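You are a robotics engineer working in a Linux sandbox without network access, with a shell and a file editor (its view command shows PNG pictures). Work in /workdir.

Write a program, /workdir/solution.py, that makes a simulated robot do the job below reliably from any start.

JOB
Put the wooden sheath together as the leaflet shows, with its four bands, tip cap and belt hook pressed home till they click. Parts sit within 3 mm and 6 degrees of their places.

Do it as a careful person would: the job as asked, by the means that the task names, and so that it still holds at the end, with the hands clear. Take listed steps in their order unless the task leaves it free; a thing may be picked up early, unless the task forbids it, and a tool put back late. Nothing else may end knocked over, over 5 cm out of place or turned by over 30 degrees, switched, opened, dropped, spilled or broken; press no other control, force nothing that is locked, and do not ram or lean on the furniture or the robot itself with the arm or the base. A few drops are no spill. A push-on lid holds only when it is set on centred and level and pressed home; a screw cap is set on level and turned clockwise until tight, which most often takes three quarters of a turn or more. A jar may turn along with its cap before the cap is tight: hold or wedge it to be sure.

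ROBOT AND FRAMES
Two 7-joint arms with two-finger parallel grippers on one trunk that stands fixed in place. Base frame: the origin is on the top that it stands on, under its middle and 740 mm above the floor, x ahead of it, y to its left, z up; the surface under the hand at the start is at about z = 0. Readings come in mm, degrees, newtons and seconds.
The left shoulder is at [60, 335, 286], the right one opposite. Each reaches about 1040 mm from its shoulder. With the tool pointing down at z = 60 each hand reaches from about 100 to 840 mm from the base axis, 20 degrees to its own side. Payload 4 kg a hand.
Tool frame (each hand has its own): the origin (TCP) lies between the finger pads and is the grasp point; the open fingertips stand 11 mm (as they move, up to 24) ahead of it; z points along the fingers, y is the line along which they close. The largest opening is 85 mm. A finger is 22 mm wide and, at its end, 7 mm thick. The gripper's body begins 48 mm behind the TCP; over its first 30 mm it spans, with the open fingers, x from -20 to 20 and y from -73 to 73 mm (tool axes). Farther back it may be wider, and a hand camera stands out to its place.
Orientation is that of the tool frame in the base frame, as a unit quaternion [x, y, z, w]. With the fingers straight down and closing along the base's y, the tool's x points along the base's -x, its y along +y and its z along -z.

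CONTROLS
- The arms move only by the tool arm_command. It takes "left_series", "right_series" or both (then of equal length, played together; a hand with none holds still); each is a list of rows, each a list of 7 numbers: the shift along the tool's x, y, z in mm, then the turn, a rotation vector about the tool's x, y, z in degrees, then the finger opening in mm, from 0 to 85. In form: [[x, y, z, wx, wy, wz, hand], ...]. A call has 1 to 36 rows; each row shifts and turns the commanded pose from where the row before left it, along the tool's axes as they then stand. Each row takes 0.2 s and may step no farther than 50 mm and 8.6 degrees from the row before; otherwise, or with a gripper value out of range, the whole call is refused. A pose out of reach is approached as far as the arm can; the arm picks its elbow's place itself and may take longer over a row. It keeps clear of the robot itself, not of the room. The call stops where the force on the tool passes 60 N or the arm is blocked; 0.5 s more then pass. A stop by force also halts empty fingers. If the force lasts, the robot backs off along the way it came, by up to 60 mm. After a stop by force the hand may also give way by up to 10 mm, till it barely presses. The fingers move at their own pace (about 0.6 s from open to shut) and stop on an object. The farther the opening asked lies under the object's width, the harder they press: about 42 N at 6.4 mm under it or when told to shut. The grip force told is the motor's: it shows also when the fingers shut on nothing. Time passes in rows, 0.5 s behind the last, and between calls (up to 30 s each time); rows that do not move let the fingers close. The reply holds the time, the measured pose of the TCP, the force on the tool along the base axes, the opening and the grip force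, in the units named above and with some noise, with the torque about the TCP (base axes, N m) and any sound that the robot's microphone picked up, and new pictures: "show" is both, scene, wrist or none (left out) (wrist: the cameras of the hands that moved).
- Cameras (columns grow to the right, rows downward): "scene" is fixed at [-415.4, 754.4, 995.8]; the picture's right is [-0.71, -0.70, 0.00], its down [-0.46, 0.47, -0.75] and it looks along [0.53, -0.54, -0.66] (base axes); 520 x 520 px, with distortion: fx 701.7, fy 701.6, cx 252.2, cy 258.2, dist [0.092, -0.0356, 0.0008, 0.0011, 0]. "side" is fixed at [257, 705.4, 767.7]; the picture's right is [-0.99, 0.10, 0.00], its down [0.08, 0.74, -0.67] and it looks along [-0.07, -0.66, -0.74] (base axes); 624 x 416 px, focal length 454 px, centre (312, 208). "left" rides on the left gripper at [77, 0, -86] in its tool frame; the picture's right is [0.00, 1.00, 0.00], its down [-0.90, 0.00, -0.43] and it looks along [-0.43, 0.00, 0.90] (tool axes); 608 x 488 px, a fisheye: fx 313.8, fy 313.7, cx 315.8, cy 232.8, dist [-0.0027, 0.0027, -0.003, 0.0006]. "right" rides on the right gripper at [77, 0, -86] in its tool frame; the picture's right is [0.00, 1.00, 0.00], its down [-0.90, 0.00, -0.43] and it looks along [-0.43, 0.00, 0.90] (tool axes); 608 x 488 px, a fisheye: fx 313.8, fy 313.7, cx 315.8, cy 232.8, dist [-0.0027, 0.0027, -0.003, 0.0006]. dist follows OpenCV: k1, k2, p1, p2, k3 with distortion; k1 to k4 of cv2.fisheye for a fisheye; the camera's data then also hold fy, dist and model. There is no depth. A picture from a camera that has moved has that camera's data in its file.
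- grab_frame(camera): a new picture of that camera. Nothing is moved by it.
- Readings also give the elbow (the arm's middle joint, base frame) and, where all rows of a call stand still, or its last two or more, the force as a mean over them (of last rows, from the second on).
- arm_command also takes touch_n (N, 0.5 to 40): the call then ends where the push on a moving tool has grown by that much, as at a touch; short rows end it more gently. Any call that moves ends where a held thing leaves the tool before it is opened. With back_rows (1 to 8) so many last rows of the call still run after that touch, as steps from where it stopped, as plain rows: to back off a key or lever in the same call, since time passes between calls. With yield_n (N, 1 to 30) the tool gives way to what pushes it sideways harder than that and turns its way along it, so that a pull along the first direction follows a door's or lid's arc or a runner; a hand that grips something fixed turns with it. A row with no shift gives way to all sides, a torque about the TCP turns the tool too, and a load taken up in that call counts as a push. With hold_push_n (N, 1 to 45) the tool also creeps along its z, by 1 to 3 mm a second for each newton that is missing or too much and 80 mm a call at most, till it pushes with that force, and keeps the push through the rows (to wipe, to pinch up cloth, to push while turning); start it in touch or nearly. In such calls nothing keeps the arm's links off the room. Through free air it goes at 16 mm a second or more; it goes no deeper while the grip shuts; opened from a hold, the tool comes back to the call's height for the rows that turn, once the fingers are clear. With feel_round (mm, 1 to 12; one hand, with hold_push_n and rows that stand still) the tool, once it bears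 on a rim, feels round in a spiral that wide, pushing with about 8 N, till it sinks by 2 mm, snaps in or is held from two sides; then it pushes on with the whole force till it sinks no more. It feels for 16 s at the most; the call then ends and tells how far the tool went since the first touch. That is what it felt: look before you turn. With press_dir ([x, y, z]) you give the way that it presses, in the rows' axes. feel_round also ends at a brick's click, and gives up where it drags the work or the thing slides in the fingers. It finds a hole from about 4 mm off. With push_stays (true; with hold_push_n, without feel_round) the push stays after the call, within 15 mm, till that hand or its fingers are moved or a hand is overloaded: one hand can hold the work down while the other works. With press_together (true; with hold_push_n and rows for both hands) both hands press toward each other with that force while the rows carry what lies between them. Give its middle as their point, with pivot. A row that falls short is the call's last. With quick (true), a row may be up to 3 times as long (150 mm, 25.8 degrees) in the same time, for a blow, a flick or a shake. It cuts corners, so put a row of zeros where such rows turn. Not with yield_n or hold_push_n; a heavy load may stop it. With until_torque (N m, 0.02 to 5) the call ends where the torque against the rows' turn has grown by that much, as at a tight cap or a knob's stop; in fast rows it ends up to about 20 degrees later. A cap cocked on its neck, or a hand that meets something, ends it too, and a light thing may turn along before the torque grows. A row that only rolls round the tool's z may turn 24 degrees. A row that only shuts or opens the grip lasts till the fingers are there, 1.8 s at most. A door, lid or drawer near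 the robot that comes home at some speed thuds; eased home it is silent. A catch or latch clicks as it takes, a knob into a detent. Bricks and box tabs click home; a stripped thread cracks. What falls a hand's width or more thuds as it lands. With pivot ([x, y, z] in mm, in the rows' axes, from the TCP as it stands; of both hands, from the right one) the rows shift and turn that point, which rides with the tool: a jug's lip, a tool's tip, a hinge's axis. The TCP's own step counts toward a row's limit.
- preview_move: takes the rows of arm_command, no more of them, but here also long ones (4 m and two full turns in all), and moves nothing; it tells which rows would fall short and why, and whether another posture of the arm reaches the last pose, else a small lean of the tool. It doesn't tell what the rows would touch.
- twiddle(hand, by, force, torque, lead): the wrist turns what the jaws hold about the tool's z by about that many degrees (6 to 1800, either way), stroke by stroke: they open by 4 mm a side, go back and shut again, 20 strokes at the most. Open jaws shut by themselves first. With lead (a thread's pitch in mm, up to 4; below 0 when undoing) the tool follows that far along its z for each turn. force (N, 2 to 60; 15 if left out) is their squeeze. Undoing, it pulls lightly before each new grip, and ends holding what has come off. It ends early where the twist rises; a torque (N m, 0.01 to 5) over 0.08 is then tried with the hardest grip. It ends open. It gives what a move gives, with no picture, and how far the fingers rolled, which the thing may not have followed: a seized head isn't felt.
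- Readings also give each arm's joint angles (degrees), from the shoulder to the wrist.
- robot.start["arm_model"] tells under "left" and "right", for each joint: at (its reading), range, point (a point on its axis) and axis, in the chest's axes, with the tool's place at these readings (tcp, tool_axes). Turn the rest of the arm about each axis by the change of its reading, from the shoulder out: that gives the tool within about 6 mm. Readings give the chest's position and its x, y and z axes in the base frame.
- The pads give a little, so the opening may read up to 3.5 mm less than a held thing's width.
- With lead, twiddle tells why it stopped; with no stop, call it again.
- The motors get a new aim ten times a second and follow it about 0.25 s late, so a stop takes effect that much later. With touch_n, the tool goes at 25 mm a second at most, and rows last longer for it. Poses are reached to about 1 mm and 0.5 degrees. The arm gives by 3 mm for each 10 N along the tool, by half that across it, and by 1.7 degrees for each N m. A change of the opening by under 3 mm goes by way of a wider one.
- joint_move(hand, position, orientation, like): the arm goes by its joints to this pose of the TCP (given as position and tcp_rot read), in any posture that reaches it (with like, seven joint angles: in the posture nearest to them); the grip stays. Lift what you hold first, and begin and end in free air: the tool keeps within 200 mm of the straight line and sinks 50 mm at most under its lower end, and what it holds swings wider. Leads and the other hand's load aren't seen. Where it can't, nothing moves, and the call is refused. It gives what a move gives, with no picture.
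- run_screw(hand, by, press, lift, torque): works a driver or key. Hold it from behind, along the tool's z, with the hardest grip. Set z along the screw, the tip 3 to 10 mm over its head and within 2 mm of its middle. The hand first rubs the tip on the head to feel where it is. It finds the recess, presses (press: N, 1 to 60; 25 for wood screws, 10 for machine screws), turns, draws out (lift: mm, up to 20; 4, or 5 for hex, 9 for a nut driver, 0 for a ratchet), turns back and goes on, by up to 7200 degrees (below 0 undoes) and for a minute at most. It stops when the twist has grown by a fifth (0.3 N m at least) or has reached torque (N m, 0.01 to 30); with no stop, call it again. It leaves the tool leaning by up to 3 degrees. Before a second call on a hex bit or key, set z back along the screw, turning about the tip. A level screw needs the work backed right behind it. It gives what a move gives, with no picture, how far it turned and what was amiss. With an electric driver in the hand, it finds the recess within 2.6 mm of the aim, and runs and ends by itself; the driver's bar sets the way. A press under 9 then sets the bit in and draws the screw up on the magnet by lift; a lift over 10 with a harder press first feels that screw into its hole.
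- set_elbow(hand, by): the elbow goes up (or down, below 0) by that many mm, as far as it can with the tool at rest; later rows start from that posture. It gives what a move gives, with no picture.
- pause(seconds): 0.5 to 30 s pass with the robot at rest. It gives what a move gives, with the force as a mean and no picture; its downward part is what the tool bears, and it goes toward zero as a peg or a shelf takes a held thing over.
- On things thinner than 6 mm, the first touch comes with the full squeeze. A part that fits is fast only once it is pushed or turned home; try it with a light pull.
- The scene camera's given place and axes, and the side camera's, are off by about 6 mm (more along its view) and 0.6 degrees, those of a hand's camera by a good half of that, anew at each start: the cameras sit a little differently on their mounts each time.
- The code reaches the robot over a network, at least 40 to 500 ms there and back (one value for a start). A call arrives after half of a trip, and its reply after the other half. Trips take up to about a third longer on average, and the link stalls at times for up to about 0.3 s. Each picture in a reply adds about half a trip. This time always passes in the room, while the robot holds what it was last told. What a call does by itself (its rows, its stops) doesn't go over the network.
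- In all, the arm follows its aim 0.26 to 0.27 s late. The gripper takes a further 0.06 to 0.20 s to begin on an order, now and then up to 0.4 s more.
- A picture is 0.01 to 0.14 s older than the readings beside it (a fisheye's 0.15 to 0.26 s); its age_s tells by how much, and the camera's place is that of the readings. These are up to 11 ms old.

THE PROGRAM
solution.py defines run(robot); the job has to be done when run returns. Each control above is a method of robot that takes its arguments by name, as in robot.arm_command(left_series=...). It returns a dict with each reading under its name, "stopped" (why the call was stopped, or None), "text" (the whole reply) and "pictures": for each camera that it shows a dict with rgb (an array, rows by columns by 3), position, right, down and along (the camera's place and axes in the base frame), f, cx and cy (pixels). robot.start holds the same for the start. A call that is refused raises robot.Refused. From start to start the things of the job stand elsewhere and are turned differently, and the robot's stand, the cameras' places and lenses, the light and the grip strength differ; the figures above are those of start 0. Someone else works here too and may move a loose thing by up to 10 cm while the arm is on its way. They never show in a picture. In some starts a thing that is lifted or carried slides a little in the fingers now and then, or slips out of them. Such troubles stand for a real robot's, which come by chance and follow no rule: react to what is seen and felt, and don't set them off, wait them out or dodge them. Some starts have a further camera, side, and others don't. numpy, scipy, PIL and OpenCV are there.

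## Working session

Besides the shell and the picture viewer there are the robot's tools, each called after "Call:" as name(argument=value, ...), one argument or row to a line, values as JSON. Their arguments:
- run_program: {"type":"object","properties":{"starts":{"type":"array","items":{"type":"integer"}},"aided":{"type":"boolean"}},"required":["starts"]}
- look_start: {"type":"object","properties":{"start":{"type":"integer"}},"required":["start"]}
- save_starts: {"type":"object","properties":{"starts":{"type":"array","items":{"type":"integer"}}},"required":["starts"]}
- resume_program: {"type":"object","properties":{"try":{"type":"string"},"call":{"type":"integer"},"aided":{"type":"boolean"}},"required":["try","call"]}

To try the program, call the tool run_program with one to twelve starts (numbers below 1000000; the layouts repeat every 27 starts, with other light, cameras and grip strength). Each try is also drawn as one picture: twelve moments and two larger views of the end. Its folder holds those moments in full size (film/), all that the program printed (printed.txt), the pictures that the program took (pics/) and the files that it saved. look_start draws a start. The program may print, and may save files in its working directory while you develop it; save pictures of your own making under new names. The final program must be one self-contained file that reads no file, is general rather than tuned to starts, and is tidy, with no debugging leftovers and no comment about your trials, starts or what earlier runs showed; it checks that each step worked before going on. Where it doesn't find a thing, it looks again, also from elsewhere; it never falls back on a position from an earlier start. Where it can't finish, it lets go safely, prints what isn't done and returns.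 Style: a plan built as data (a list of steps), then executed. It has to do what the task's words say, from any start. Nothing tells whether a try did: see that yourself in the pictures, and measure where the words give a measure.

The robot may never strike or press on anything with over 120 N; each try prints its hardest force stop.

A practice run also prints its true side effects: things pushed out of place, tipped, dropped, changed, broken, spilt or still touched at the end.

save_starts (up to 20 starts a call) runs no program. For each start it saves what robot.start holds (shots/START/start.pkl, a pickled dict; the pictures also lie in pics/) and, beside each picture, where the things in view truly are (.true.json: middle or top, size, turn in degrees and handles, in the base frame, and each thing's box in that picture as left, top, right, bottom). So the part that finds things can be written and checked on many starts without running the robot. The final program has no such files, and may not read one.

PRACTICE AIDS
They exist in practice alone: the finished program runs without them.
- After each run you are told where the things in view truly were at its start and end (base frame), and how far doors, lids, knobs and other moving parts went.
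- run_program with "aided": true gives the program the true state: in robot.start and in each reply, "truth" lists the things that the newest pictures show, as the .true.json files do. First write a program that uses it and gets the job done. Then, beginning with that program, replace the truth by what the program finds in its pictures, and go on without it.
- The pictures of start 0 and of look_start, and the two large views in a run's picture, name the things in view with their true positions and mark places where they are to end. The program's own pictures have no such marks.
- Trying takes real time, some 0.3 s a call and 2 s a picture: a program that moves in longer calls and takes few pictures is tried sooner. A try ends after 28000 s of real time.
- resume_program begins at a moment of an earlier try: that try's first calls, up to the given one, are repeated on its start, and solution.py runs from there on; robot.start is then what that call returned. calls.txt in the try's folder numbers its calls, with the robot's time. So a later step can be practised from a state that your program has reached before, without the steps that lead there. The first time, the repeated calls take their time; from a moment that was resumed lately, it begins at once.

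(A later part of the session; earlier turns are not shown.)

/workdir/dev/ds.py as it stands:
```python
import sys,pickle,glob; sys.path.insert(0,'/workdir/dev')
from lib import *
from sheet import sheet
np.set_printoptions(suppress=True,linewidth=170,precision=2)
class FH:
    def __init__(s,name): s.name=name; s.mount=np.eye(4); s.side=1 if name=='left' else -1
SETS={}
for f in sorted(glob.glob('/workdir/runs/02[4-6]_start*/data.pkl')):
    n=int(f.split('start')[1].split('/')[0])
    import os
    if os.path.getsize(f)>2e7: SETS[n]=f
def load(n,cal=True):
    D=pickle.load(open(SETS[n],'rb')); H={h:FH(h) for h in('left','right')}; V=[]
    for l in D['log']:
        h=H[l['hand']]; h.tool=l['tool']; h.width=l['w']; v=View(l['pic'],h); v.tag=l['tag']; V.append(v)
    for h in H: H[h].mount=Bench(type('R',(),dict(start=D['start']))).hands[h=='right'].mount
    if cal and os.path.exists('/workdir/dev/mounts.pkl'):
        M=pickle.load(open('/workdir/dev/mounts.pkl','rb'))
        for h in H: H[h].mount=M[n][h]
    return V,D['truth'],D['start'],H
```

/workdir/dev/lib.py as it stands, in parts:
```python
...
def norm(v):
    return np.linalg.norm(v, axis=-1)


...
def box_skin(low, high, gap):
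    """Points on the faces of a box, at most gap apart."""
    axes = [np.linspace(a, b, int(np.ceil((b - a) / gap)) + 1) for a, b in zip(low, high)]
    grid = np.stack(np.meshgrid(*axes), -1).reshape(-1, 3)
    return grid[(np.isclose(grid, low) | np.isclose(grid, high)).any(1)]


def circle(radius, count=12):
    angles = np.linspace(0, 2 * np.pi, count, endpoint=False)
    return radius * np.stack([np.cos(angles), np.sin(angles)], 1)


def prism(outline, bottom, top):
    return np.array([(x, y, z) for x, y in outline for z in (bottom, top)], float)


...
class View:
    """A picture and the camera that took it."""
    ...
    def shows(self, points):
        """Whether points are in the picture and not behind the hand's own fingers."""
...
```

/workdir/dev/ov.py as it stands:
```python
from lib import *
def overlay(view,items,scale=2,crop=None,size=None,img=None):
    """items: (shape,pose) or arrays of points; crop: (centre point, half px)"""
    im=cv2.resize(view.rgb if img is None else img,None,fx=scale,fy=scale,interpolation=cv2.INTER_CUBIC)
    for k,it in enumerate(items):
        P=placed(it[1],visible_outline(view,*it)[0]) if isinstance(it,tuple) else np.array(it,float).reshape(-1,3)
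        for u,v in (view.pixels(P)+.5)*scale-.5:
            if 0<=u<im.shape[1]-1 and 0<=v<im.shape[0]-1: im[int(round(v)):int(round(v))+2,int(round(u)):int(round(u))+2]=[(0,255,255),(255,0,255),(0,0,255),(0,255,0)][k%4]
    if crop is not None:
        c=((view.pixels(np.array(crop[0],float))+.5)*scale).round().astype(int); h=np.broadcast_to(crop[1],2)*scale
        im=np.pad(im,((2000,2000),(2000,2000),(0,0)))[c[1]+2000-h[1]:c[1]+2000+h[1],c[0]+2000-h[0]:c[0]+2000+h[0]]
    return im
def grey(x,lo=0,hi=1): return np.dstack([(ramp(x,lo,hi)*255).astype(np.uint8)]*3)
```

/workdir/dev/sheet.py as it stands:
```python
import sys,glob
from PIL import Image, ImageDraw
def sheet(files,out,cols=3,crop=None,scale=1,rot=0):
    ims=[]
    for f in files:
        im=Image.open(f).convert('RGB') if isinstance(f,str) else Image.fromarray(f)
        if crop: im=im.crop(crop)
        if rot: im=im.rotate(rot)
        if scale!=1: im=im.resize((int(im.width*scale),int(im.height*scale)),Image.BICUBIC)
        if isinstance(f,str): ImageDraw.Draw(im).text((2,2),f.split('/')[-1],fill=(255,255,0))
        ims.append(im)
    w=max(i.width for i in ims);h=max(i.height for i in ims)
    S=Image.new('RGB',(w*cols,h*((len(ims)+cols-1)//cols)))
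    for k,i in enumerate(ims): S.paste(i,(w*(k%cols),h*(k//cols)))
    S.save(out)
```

View /workdir/pics/a.png

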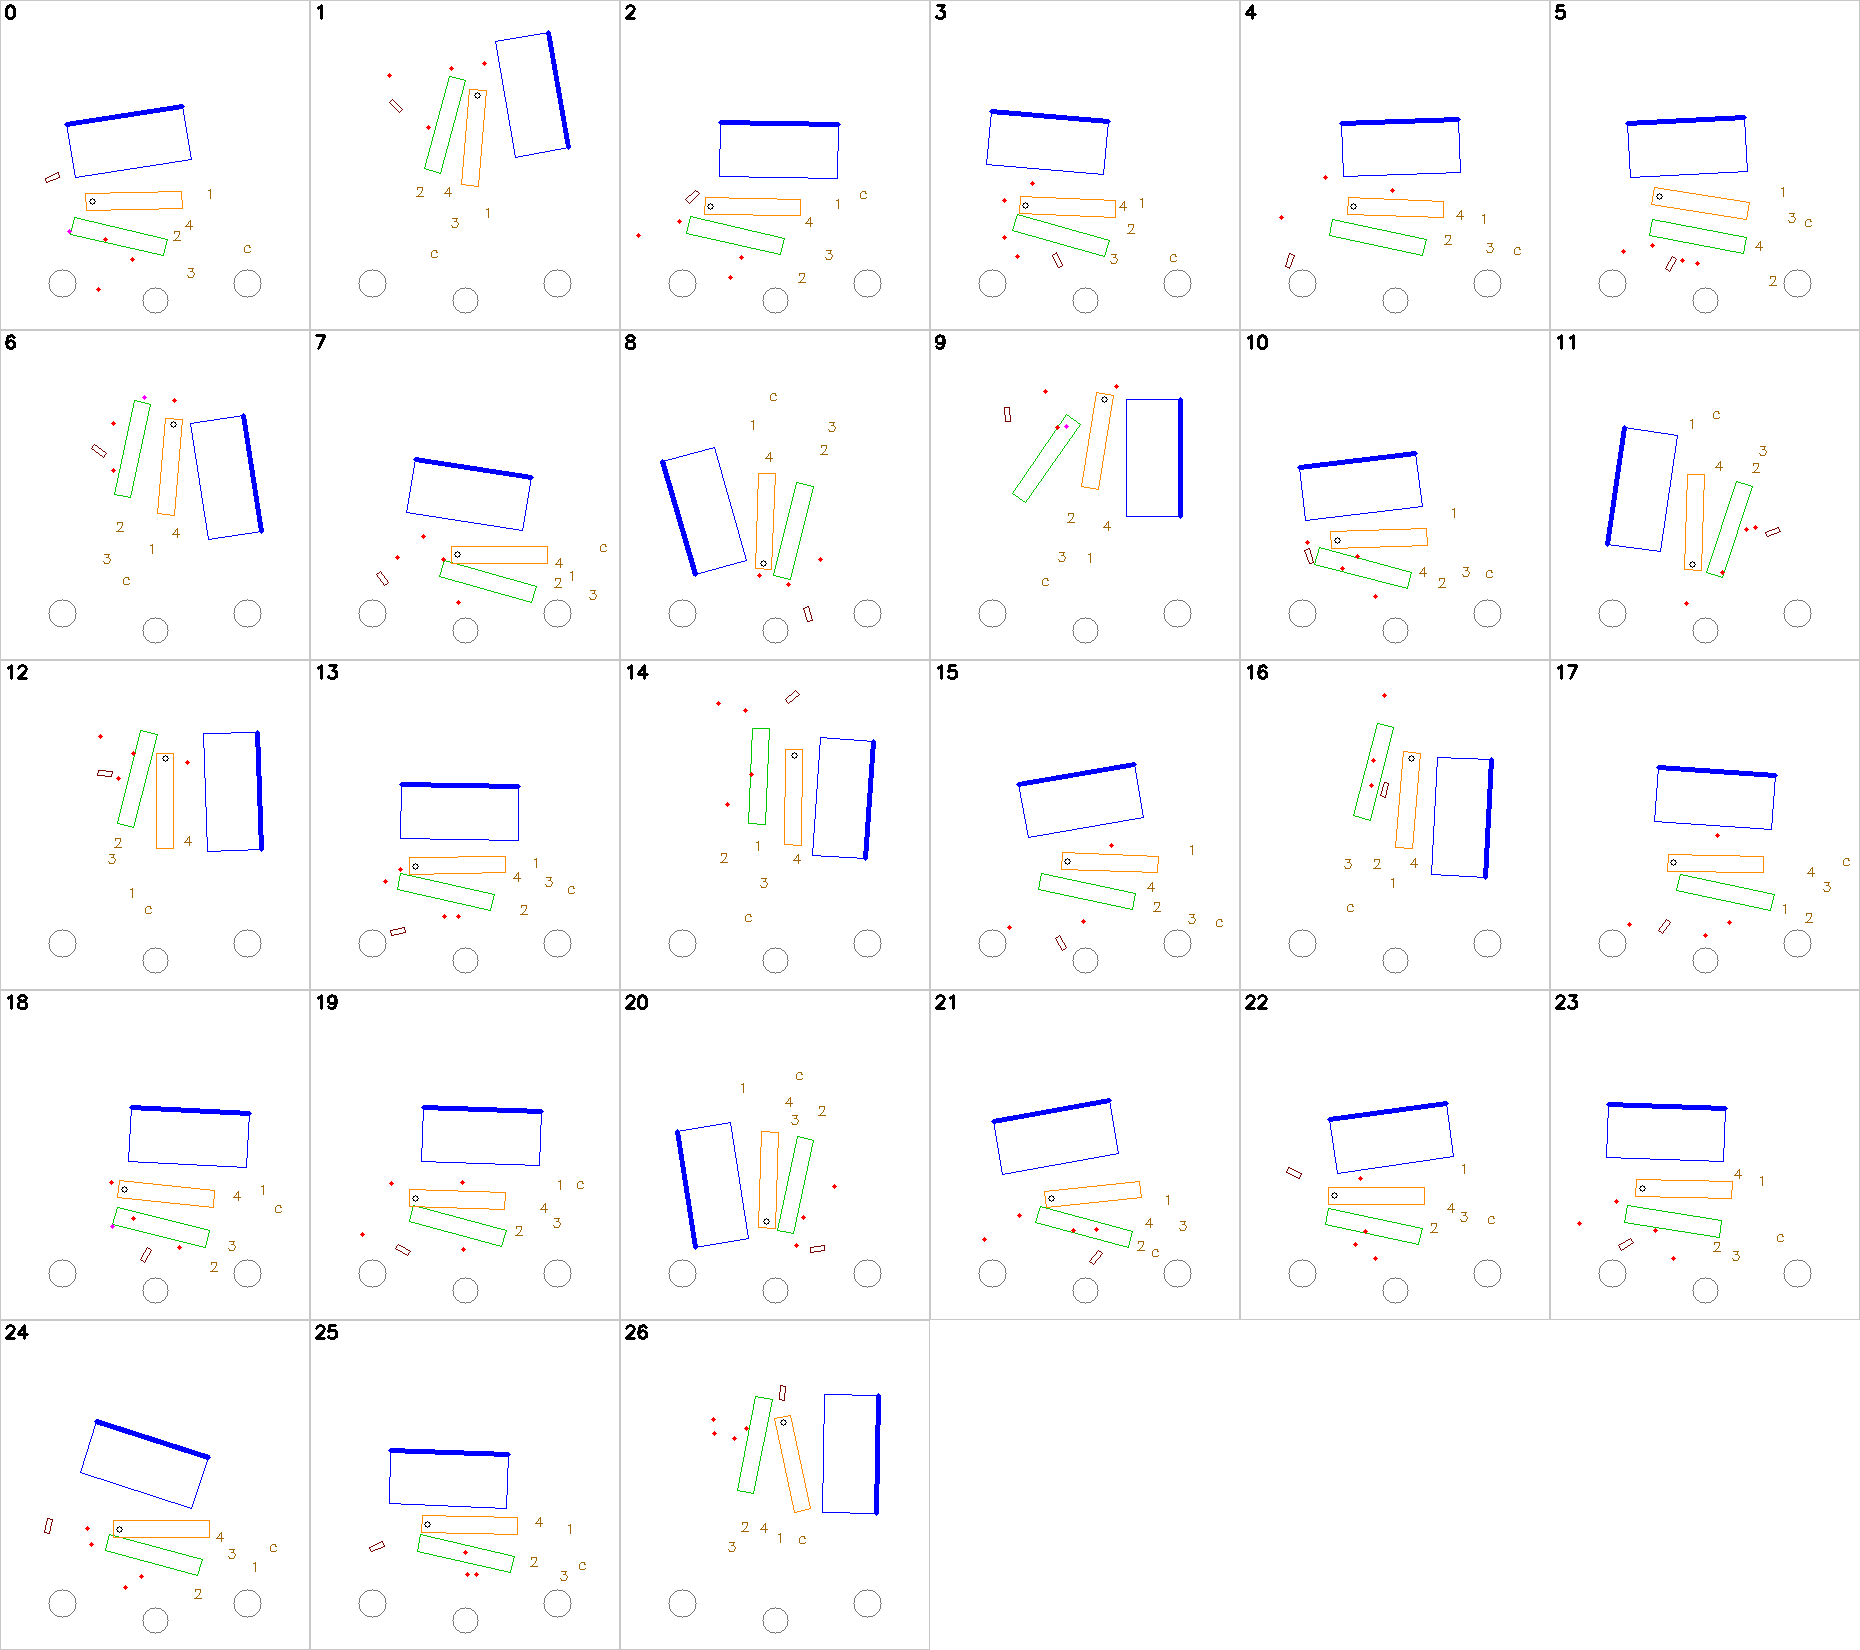

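```bash
cd /workdir; cat > dev/q1.py <<'P'
from ds import *
from ov import *
ims=[]
for n in range(27):
    S=pickle.load(open(f'/workdir/shots/{n}/start.pkl','rb'))
    if n in (0,3,8,13,15,17): 
        print(n,S['chest position'],list(S['pictures']),np.round(S['pictures']['scene']['position']))
        v=View(S['pictures']['scene'])
        P=[prism(circle(48,40),0,36)]+[prism(circle(47,40)+(60,335*s),0,100) for s in(1,-1)]+[box_skin((-110,-28,92),(70,28,105),8)]
        ims.append(overlay(v,P,1))
sheet(ims,'/workdir/pics/a.png',3)
P
python dev/q1.py
```

```text
0 [-0.1, 0.1, 285.8] ['scene', 'right', 'left', 'side'] [-415.  754.  996.]
3 [0.0, -0.1, 285.8] ['scene', 'right', 'left', 'side'] [ 376. -647.  776.]
8 [0.0, 0.1, 285.9] ['scene', 'right', 'left', 'side'] [1046. -436.  768.]
13 [-0.0, 0.0, 286.0] ['scene', 'right', 'left', 'side'] [-103.  368.  811.]
15 [0.0, 0.1, 285.8] ['scene', 'right', 'left', 'side'] [ 423. -709.  837.]
17 [0.0, 0.2, 285.7] ['scene', 'right', 'left', 'side'] [  179. -1182.   880.]
```

View /workdir/pics/a.png

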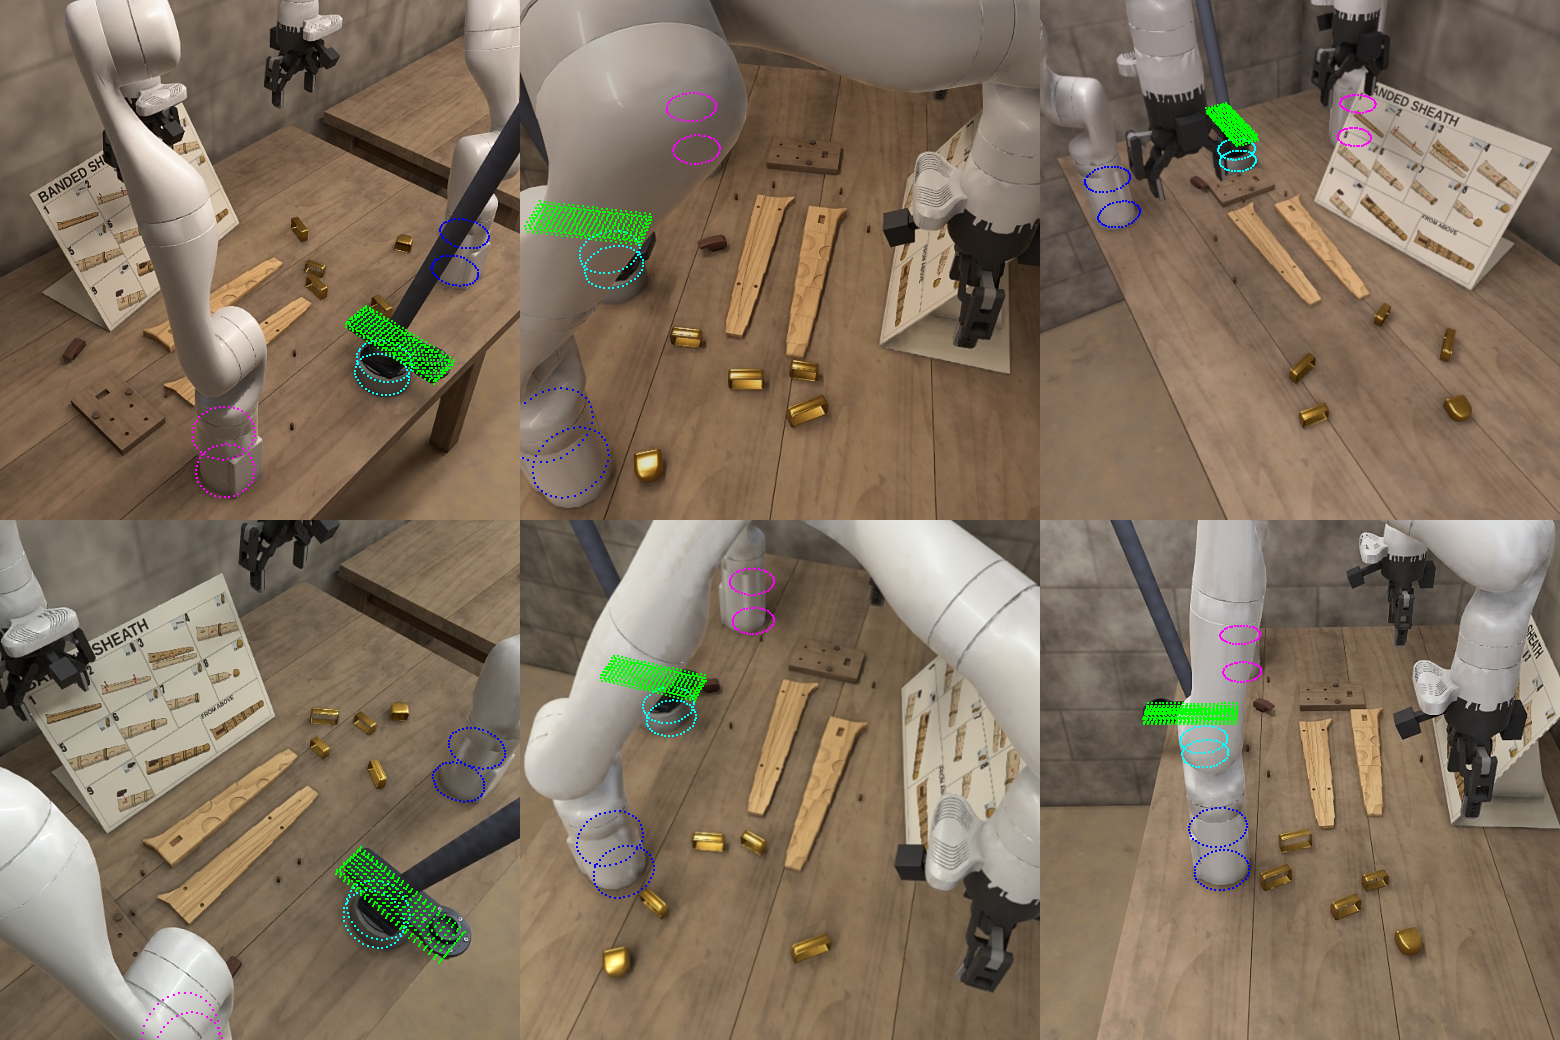

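```bash
cd /workdir; cat > dev/q1.py <<'P'
from ds import *
from ov import *
ims=[]
P=[prism(circle(48,40),0,36)]+[box_skin((-110,-28,105),(70,28,105.1),12)]
S=pickle.load(open(f'/workdir/shots/3/start.pkl','rb'))
for k in ('scene','side'): ims.append(overlay(View(S['pictures'][k]),P,2,((0,0,50),110)))
for n in (3,0):
  V,T,S,H=load(n)
  W=sorted([v for v in V if v.shows(np.array([[0,0,50.]]))[0]],key=lambda v:norm(v.eye))[:3]
  ims+=[overlay(v,P,2,((0,0,50),110)) for v in W]
sheet(ims,'/workdir/pics/a.png',4)
P
python dev/q1.py
```

```text
(no output)
```

View /workdir/pics/a.png

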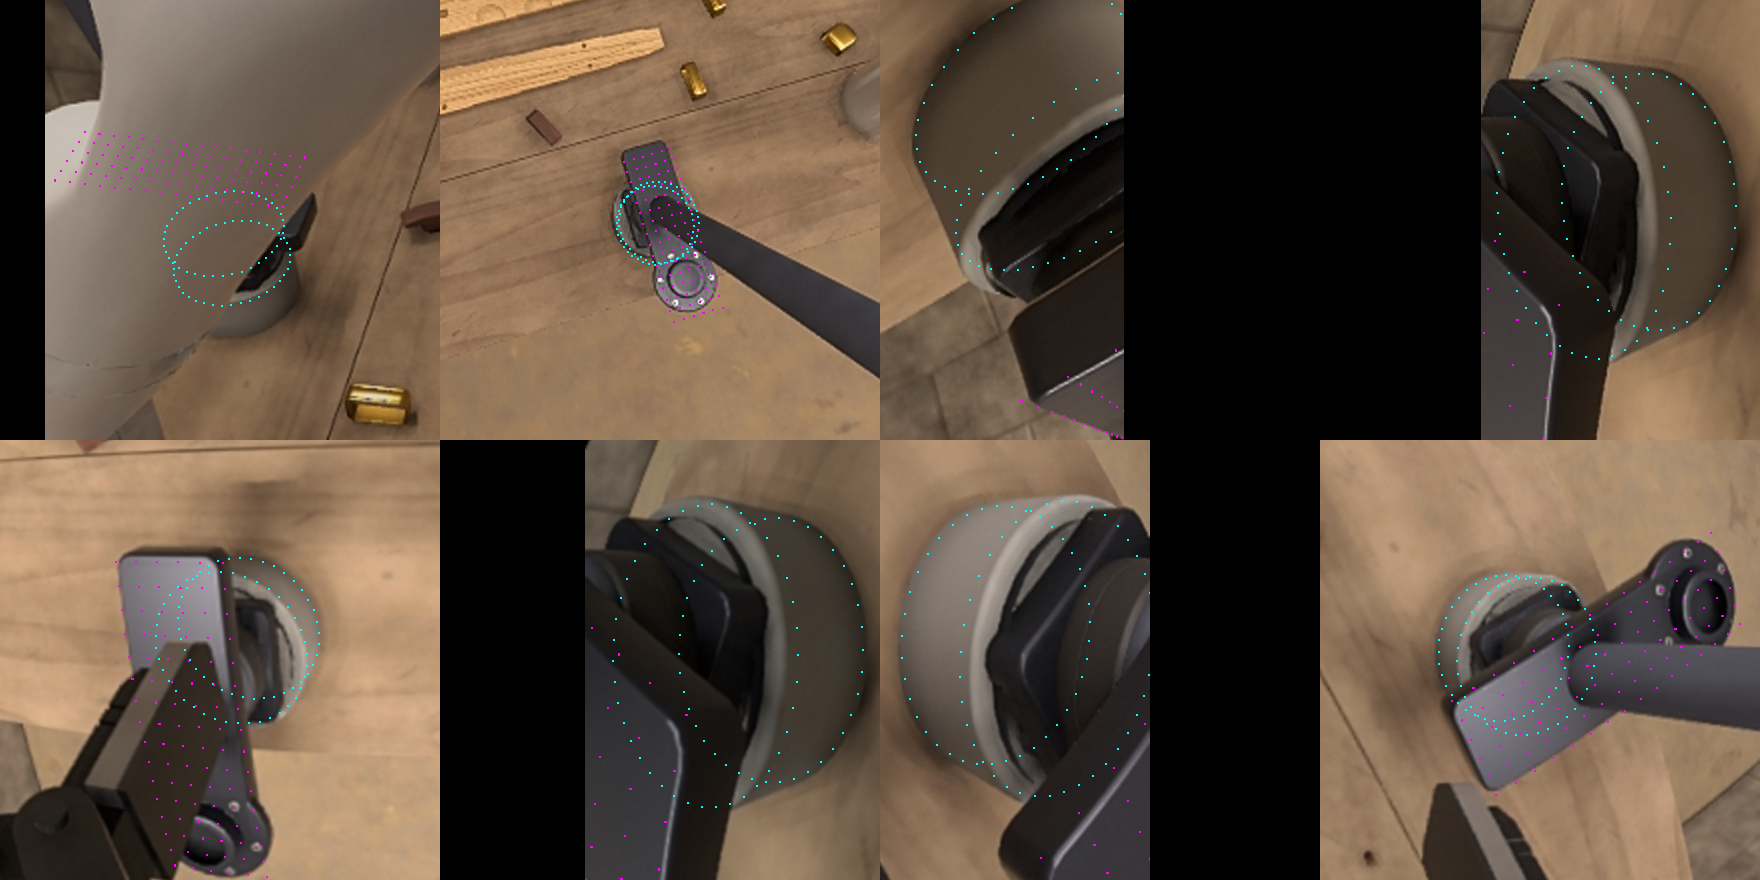

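```bash
cd /workdir; for r in 014 015 016 017 018 019 020 021; do echo "== $r $(wc -l < runs/${r}_start0/printed.txt)"; grep -n "heard" runs/${r}_start0/printed.txt | cut -c1-220; done; grep -l '    F ' runs/0*/printed.txt; cat dev/e4.py | cut -c1-220
```

```text
== 014 41
6:r [350.8  74.8  81.6] err [ 0.1  0.7 -0.1] [-0.2 -0.4  0.1] F [0.7, -0.9, -0.4] M [0.02, 0.02, -0.01] w 58.0 q7 -91.4 t 245.4 ['heard: pop']
== 015 34
6:['heard: pop']
== 016 14
4:l [351.3 127.5  25.3] err [ 0.7 -0.6  1.6] [-0.2 -0.1  0. ] F [-0.2, -0.7, -0.6] M [0.3, -0.01, 0.0] w 57.6 q7 -51.8 t 245.1 ['heard: pop']
== 017 5
== 018 15
5:l [351.4 127.6  25.3] err [ 0.6 -0.8  1. ] [-0.3 -0.  -0. ] F [0.3, -0.5, -1.1] M [0.3, 0.0, 0.04] w 57.6 q7 -51.8 t 253.5 ['heard: pop']
== 019 100
19:r [350.7  74.   81.7] err [ 0.5 -2.4 -0.3] [-0.1 -0.3  0.4] F [0.7, 0.3, 0.8] M [0.02, 0.05, -0.02] w 58.0 q7 -90.8 t 259.2 ['heard: pop']
39:r [351.2  83.1  82. ] err [ 1.  -3.3  0. ] [ 0.1 -0.3  0.3] F [1.3, -3.7, 0.4] M [0.08, 0.02, -0.08] w 58.0 q7 -92.1 t 271.6 ['heard: snap']
67:r [350.6  74.3  81.1] err [ 0.4 -2.1 -0.9] [-0.1 -0.3  0.3] F [0.5, 0.4, 1.3] M [0.02, 0.03, -0.04] w 58.0 q7 -90.6 t 289.0 ['heard: pop']
89:r [350.8  83.3  81.7] err [ 0.6 -4.1 -0.3] [-0.1 -0.3  0.2] F [2.2, -4.2, 0.1] M [0.0, 0.04, -0.06] w 58.0 q7 -92.2 t 302.6 ['heard: snap']
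== 020 46
== 021 48
runs/019_start0/printed.txt
runs/020_start0/printed.txt
def peg(b,h,P,z0,H,R,R2,tx=0,hz=9.5):
    b.go(h,at([*P,z0+40],R,tx),g=20); b.fine(h,at([*P,z0+hz],R,tx),n=2); b.hand(h,0); b.shift(h,[0,0,45])
    b.go(h,at([*H,60],R2,tx)); b.fine(h,at([*H,13.5+hz],R2,tx),n=3)
    b.shift(h,[0,0,-14],step=2,touch_n=8); b.hand(h,14); b.shift(h,[0,0,40])
def run(robot):
    b=Bot(robot); h='left'
    try:
        b.go('right',pose([350,-350,300],down(0)))
        b.go(h,pose([300,150,150],down(90)))
        peg(b,h,[145,79],0,[204.4,60.8],down(90),down(90))
        peg(b,h,[215,176],11,[234,61.2],down(90,15),down(90,15),6,8.5)
        peg(b,h,[38,203],0,[196.2,257.6],down(90,25),down(90,25),8.8,8.6)
        b.tell(h,'peg','back')
        b.go(h,pose([300,450,200],down(90)))
        b.go(h,pose([300,600,200],down(90)))
        h='right'
        b.go(h,pose([300,0,200],down(-61)))
        d=np.array([-.485,.875,0]); P=np.array([244,305,0])+9*d
        b.go(h,at(P+[0,0,30],down(-61)),g=16); b.fine(h,at(P+[0,0,5],down(-61)),n=2); b.shift(h,[0,0,-8],step=1,touch_n=3); b.shift(h,[0,0,.7]); b.hand(h,0); b.shift(h,[0,0,50]); b.tell(h,'peg')
        b.go(h,at([340,-330,50],down(-90))); b.shift(h,[0,0,-45]); b.shift(h,[0,0,-8],step=1,touch_n=3); b.hand(h,16); b.shift(h,[0,0,50]); b.tell(h,'peg')
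        r=b.snap(h); P=[t['centre'] for t in r['truth'] if 'peg' in t['name'] and t['centre'][1]<-200][0]
        R=down(-90,-55); A=np.array([P[0],P[1]-5.5,0])
        b.go(h,at(A+[0,0,30],R,-11)); b.fine(h,at(A+[0,0,5],R,-11),n=2); b.shift(h,[0,0,-8],step=1,touch_n=3); b.shift(h,[0,0,.5]); b.snap(h); b.hand(h,0); b.shift(h,[0,0,50]); b.tell(h,'peg')
        b.go(h,at([340,-200,120],down(-180,35),-11)); b.tell(h,'peg')
        H=np.array([237.2,258.1,0])+[2.5,0,0]
        b.go(h,at(H+[0,0,60],down(-180,35),-11)); b.fine(h,at(H+[0,0,28],down(-180,35),-11),n=3); b.tell(h,'peg')
        b.shift(h,[0,0,-14],step=2,touch_n=5); b.tell(h,'peg'); b.hand(h,14); b.shift(h,[0,0,40]); b.tell(h,'peg','back')
        b.go(h,pose([300,0,200],down(-90)))
        b.snap(h)
    finally: save()
```

```bash
cd /workdir; cat runs/016_start0/printed.txt | cut -c1-230 | head -8; echo; cut -c1-170 runs/019_start0/printed.txt | sed -n '1,45p' | grep -v '^r \[350.[0-9]  7[4-9]' | head -40; echo; grep -E '    F |heard' runs/020_start0/printed.txt | cut -c1-100 | tail -12; tail -22 runs/021_start0/printed.txt | cut -c1-200
```

```text
r [350.2  84.6  81.1] err [-0.5  1.5 -0.6] [-0.1 -0.   0.5] F [-0.1, 0.5, -0.8] M [-0.01, -0.02, -0.01] w 78.4 q7 -92.3 t 242.2 
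r [351.2  54.6 145.3] err [0.8 1.2 0.2] [ 0.  -0.1  0.4] F [0.3, 0.3, -0.1] M [0.0, 0.04, -0.02] w 78.4 q7 -97.4 t 243.2 
l [351.5 127.4  28.2] err [ 0.9 -0.7  0.5] [-0.1 -0.1  0.1] F [0.4, 0.4, -2.8] M [0.25, -0.01, -0.02] w 57.6 q7 -52.1 t 244.2 
l [351.3 127.5  25.3] err [ 0.7 -0.6  1.6] [-0.2 -0.1  0. ] F [-0.2, -0.7, -0.6] M [0.3, -0.01, 0.0] w 57.6 q7 -51.8 t 245.1 ['heard: pop']
l [351.1 127.6  23.8] err [ 0.5 -0.5  0.1] [-0.2 -0.1  0. ] F [0.3, -0.7, 0.4] M [-0.03, 0.01, 0.01] w 78.0 q7 -51.8 t 246.9 
  TRUTH [('ath back', [360.0, 7.0, 7.0], 90.0, 90, [0.0, 13.0]), ('th front', [360.0, 6.0, 21.0], -89.0, 0, [11.0, 32.0])]
r [350.7 -94.8 205.1] err [0.3 1.8 0. ] [ 0.1 -0.3  0.3] F [0.2, 0.2, 0.0] M [0.02, -0.01, 0.02] w 78.4 q7 -83.2 t 248.9 
l [351.  128.4  85.2] err [0.4 0.3 1.5] [-0.2 -0.1  0. ] F [0.4, -0.5, -0.3] M [0.0, 0.02, 0.0] w 78.0 q7 -59.8 t 279.0 

r [351.1  86.4  81.4] err [-0.2  0.9  0.1] [ 0.   0.  -0.2] F [0.4, -9.4, 2.1] M [0.09, 0.02, 0.06] w 58.0 q7 -93.4 t 248.1 
    F [1.12, -10.25, 1.95] 46.0
r [351.4  85.9  81.2] err [ 0.1  2.4 -0.1] [-0.  -0.2 -0. ] F [0.9, -8.3, 3.1] M [0.11, 0.05, 0.07] w 58.0 q7 -93.1 t 249.3 
    F [0.77, -8.16, 2.42] 45.9
r [351.1  85.   81.3] err [-0.2  3.5  0. ] [ 0.1 -0.1 -0. ] F [0.1, -6.3, 2.1] M [0.04, 0.02, 0.03] w 58.0 q7 -93.0 t 250.6 
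    F [0.99, -6.08, 2.23] 45.9
r [350.9  83.9  81.4] err [-0.4  4.4  0.1] [ 0.1 -0.1 -0.1] F [0.7, -4.3, 1.8] M [0.02, 0.01, 0.05] w 58.0 q7 -92.9 t 251.8 
    F [0.85, -4.16, 2.17] 45.9
r [351.   82.8  81.8] err [-0.3  5.3  0.5] [ 0.1 -0.1 -0.1] F [1.0, -1.7, 1.3] M [-0.03, 0.05, 0.0] w 58.0 q7 -92.7 t 253.1 
    F [0.94, -2.49, 1.69] 46.0
r [350.6  82.   82.1] err [-0.7  6.5  0.8] [ 0.1 -0.1 -0.1] F [1.4, 0.4, 0.9] M [-0.08, 0.02, -0.05] w 58.0 q7 -92.7 t 254.3 
    F [1.53, -0.15, 0.46] 46.1
r [350.3  81.3  81.6] err [-1.   7.8  0.3] [ 0.2 -0.1 -0.1] F [2.1, 2.4, 0.9] M [-0.03, 0.04, -0.08] w 58.0 q7 -92.2 t 255.5 
    F [2.15, 2.33, 1.42] 45.9
r [350.2  80.4  82. ] err [-1.1  8.9  0.7] [ 0.2 -0.1 -0.1] F [1.6, 4.0, 0.4] M [-0.03, 0.02, -0.1] w 58.0 q7 -92.2 t 256.8 
    F [2.04, 4.55, 0.48] 46.1
    F [2.32, 6.66, 1.36] 46.1
    F [1.56, 0.71, 1.26] 54.3
    F [1.39, -0.66, 0.92] 54.3
    F [1.16, -0.73, 0.75] 53.1
    F [0.55, -0.26, 0.39] 51.2
    F [0.0, -0.13, 0.2] 50.0
    F [0.03, -0.04, 0.26] 50.0
    F [-0.03, -0.14, 0.34] 48.7
r [350.8  81.   81.8] err [ 0.6 -2.4 -0.2] [-0.1 -0.3  0.4] F [0.3, -1.2, -0.3] M [-0.01, 0.07, -0.02] w 58.0 q7 -91.9 t 267.9 
    F [0.01, -0.67, 0.04] 47.4
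r [350.4  81.3  81.9] err [ 0.2 -3.1 -0.1] [-0.1 -0.3  0.3] F [1.0, -1.7, -0.3] M [0.0, 0.05, -0.03] w 58.0 q7 -92.1 t 269.2 
    F [1.01, -1.42, 0.3] 47.3
r [350.6  82.2  81.9] err [ 0.4 -3.2 -0.1] [-0.2 -0.2  0.4] F [0.4, -2.9, -0.6] M [0.03, 0.0, 0.02] w 58.0 q7 -92.3 t 270.4 
    F [1.22, -2.25, 0.14] 46.8
r [351.2  83.1  82. ] err [ 1.  -3.3  0. ] [ 0.1 -0.3  0.3] F [1.3, -3.7, 0.4] M [0.08, 0.02, -0.08] w 58.0 q7 -92.1 t 271.6 ['heard: snap']
    F [0.91, -2.59, 0.37] 46.0
r [351.1  83.6  81.8] err [ 0.9 -3.8 -0.2] [-0.1 -0.3  0.2] F [1.0, -3.6, 0.6] M [-0.04, 0.02, 0.03] w 58.0 q7 -92.4 t 272.9 
    F [1.26, -4.39, 0.18] 45.9
r [350.9  84.   81.8] err [ 0.7 -4.4 -0.2] [-0.1 -0.3  0.2] F [0.7, -5.1, 0.5] M [0.25, 0.02, -0.19] w 58.0 q7 -92.5 t 274.1 
    F [1.4, -4.7, 0.17] 45.7
r [351.3  84.5  81.6] err [ 1.1 -4.9 -0.4] [-0.1 -0.3  0.2] F [1.5, -6.1, 0.7] M [0.0, -0.01, -0.03] w 58.0 q7 -92.6 t 275.4 

    F [-0.04, 0.02, -2.45]
    F [0.11, -0.37, -2.36]
    F [0.07, 0.06, -1.42]
    F [0.19, 0.24, -0.29]
    F [0.43, -0.05, 0.6]
    F [0.47, -0.95, 2.96]
    F [-0.01, -0.77, 3.01]
    F [0.6, 0.86, 6.13]
    F [0.7, 0.61, 5.81]
    F [0.55, 1.11, 8.88]
    F [-0.39, 0.51, 11.03]
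    F [-0.25, 0.15, 11.06]
l [360.1 201.6 158.9] err [ 0.1  1.6 -1.1] [-0.2  0.1  0.3] F [0.1, 0.5, 0.4] M [-0.02, 0.0, 0.0] w 70.7 q7 -30.7 t 215.1 
l [369.3 149.3  83.1] err [-0.7  1.1 -0.5] [0.  0.2 0.4] F [0.5, 0.3, 0.4] M [0.03, -0.02, 0.0] w 78.3 q7 -63.4 t 218.7 
l [368.8 148.3  22.4] err [-1.2  0.1 -1.2] [0.  0.2 0.2] F [-0.4, 0.3, 0.2] M [0.0, 0.01, 0.01] w 78.3 q7 -54.8 t 219.8 
l [370.4 148.4  23.9] err [0.4 0.2 0.3] [0.  0.2 0.2] F [-0.5, 0.7, 0.0] M [-0.02, -0.02, -0.01] w 78.3 q7 -55.0 t 220.6 
l [370.4 148.5  23.8] err [0.4 0.3 0.2] [0.  0.2 0.2] F [-0.6, 1.3, 0.2] M [-0.01, 0.0, -0.02] w 78.3 q7 -55.0 t 221.4 
l [370.6 148.9  23.9] err [ 0.   0.9 -0.4] [-0.2  0.2  0.2] F [0.8, 0.9, 0.6] M [-0.08, -0.02, 0.04] w 57.3 q7 -54.4 t 223.4 
  TRUTH [('ath back', [378.0, 29.0, 7.0], -90.0, 90, [0.0, 13.0]), ('th front', [378.0, 28.0, 21.0], -90.0, 0, [11.0, 32.0])]
r [370.7 -35.4  26.6] err [ 0.7  0.5 -0.1] [-0.   0.   0.1] F [0.8, -0.6, -0.4] M [-0.05, -0.03, 0.01] w 58.1 q7 -110.9 t 226.2 
r [370.8  -5.   26.4] err [ 0.8  0.9 -0.3] [-0.1 -0.   0.1] F [0.3, -1.6, 2.9] M [-0.11, -0.1, 0.01] w 58.1 q7 -114.2 t 228.1 
r [370.8  33.7  26.4] err [ 0.8 -0.4 -0.3] [-0.1 -0.   0.1] F [0.1, -3.3, 3.7] M [-0.09, -0.1, -0.06] w 58.1 q7 -119.6 t 230.3 
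r [371.   63.   26.4] err [ 1.  -1.1 -0.3] [-0.2  0.   0.1] F [0.3, -4.1, 5.0] M [-0.13, -0.09, -0.05] w 58.1 q7 -122.4 t 232.1 
r [370.7  87.7  26.6] err [ 0.7 -1.4 -0.1] [-0.2  0.1 -0.1] F [-0.6, -4.7, 4.1] M [-0.1, -0.12, -0.03] w 58.1 q7 -124.7 t 233.8 
r [370.8 101.3  26.5] err [ 0.8 -0.8 -0.2] [0.1 0.  0. ] F [0.0, -5.7, 5.9] M [0.01, 0.08, -0.04] w 58.1 q7 -125.6 t 235.6 
r [370.9 102.2  26.2] err [ 0.9 -1.4 -0.5] [0.3 0.  0. ] F [-0.5, -7.7, 6.9] M [0.15, -0.11, -0.08] w 58.1 q7 -125.4 t 236.8 
   rel [-0.48, -7.08, 5.1] [82.9 -0.  15.1]
r [370.9 102.   26.2] err [ 0.9  2.4 -0.5] [0.6 0.  0. ] F [0.7, -1.7, 2.4] M [0.39, -0.02, -0.08] w 58.1 q7 -125.0 t 237.7 
r [370.6 100.5  25. ] err [ 0.6  0.9 -1.7] [0.1 0.  0. ] F [-0.2, -1.7, -1.7] M [0.11, 0.01, -0.02] w 78.4 q7 -125.5 t 239.5 
r [369.8  87.3 104.4] err [ 0.1  1.7 -1.1] [-0.1 -0.   0.1] F [0.3, 0.2, -0.4] M [-0.02, -0.01, 0.0] w 78.4 q7 -128.2 t 240.8 
l [370.2 149.1  23.5] err [-0.4  1.1 -0.8] [-0.   0.2  0.2] F [0.3, -0.3, 0.0] M [-0.03, 0.02, -0.01] w 77.9 q7 -54.5 t 242.6 
r [ 370.6 -113.8  123.9] err [ 0.9  0.6 -1.6] [0.1 0.  0.1] F [0.4, -0.1, 0.8] M [0.04, 0.01, 0.0] w 78.4 q7 -102.5 t 244.4 
l [370.3 148.4  84.5] err [-0.3  0.4  0.2] [ 0.  -0.   0.3] F [0.5, 0.0, -0.3] M [-0.01, -0.03, 0.01] w 77.9 q7 -61.8 t 245.5 
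  TRUTH [('ath back', [378.0, 29.0, 7.0], 91.0, 90, [0.0, 13.0]), ('th front', [378.0, 28.0, 21.0], -90.0, 0, [11.0, 32.0])]
```

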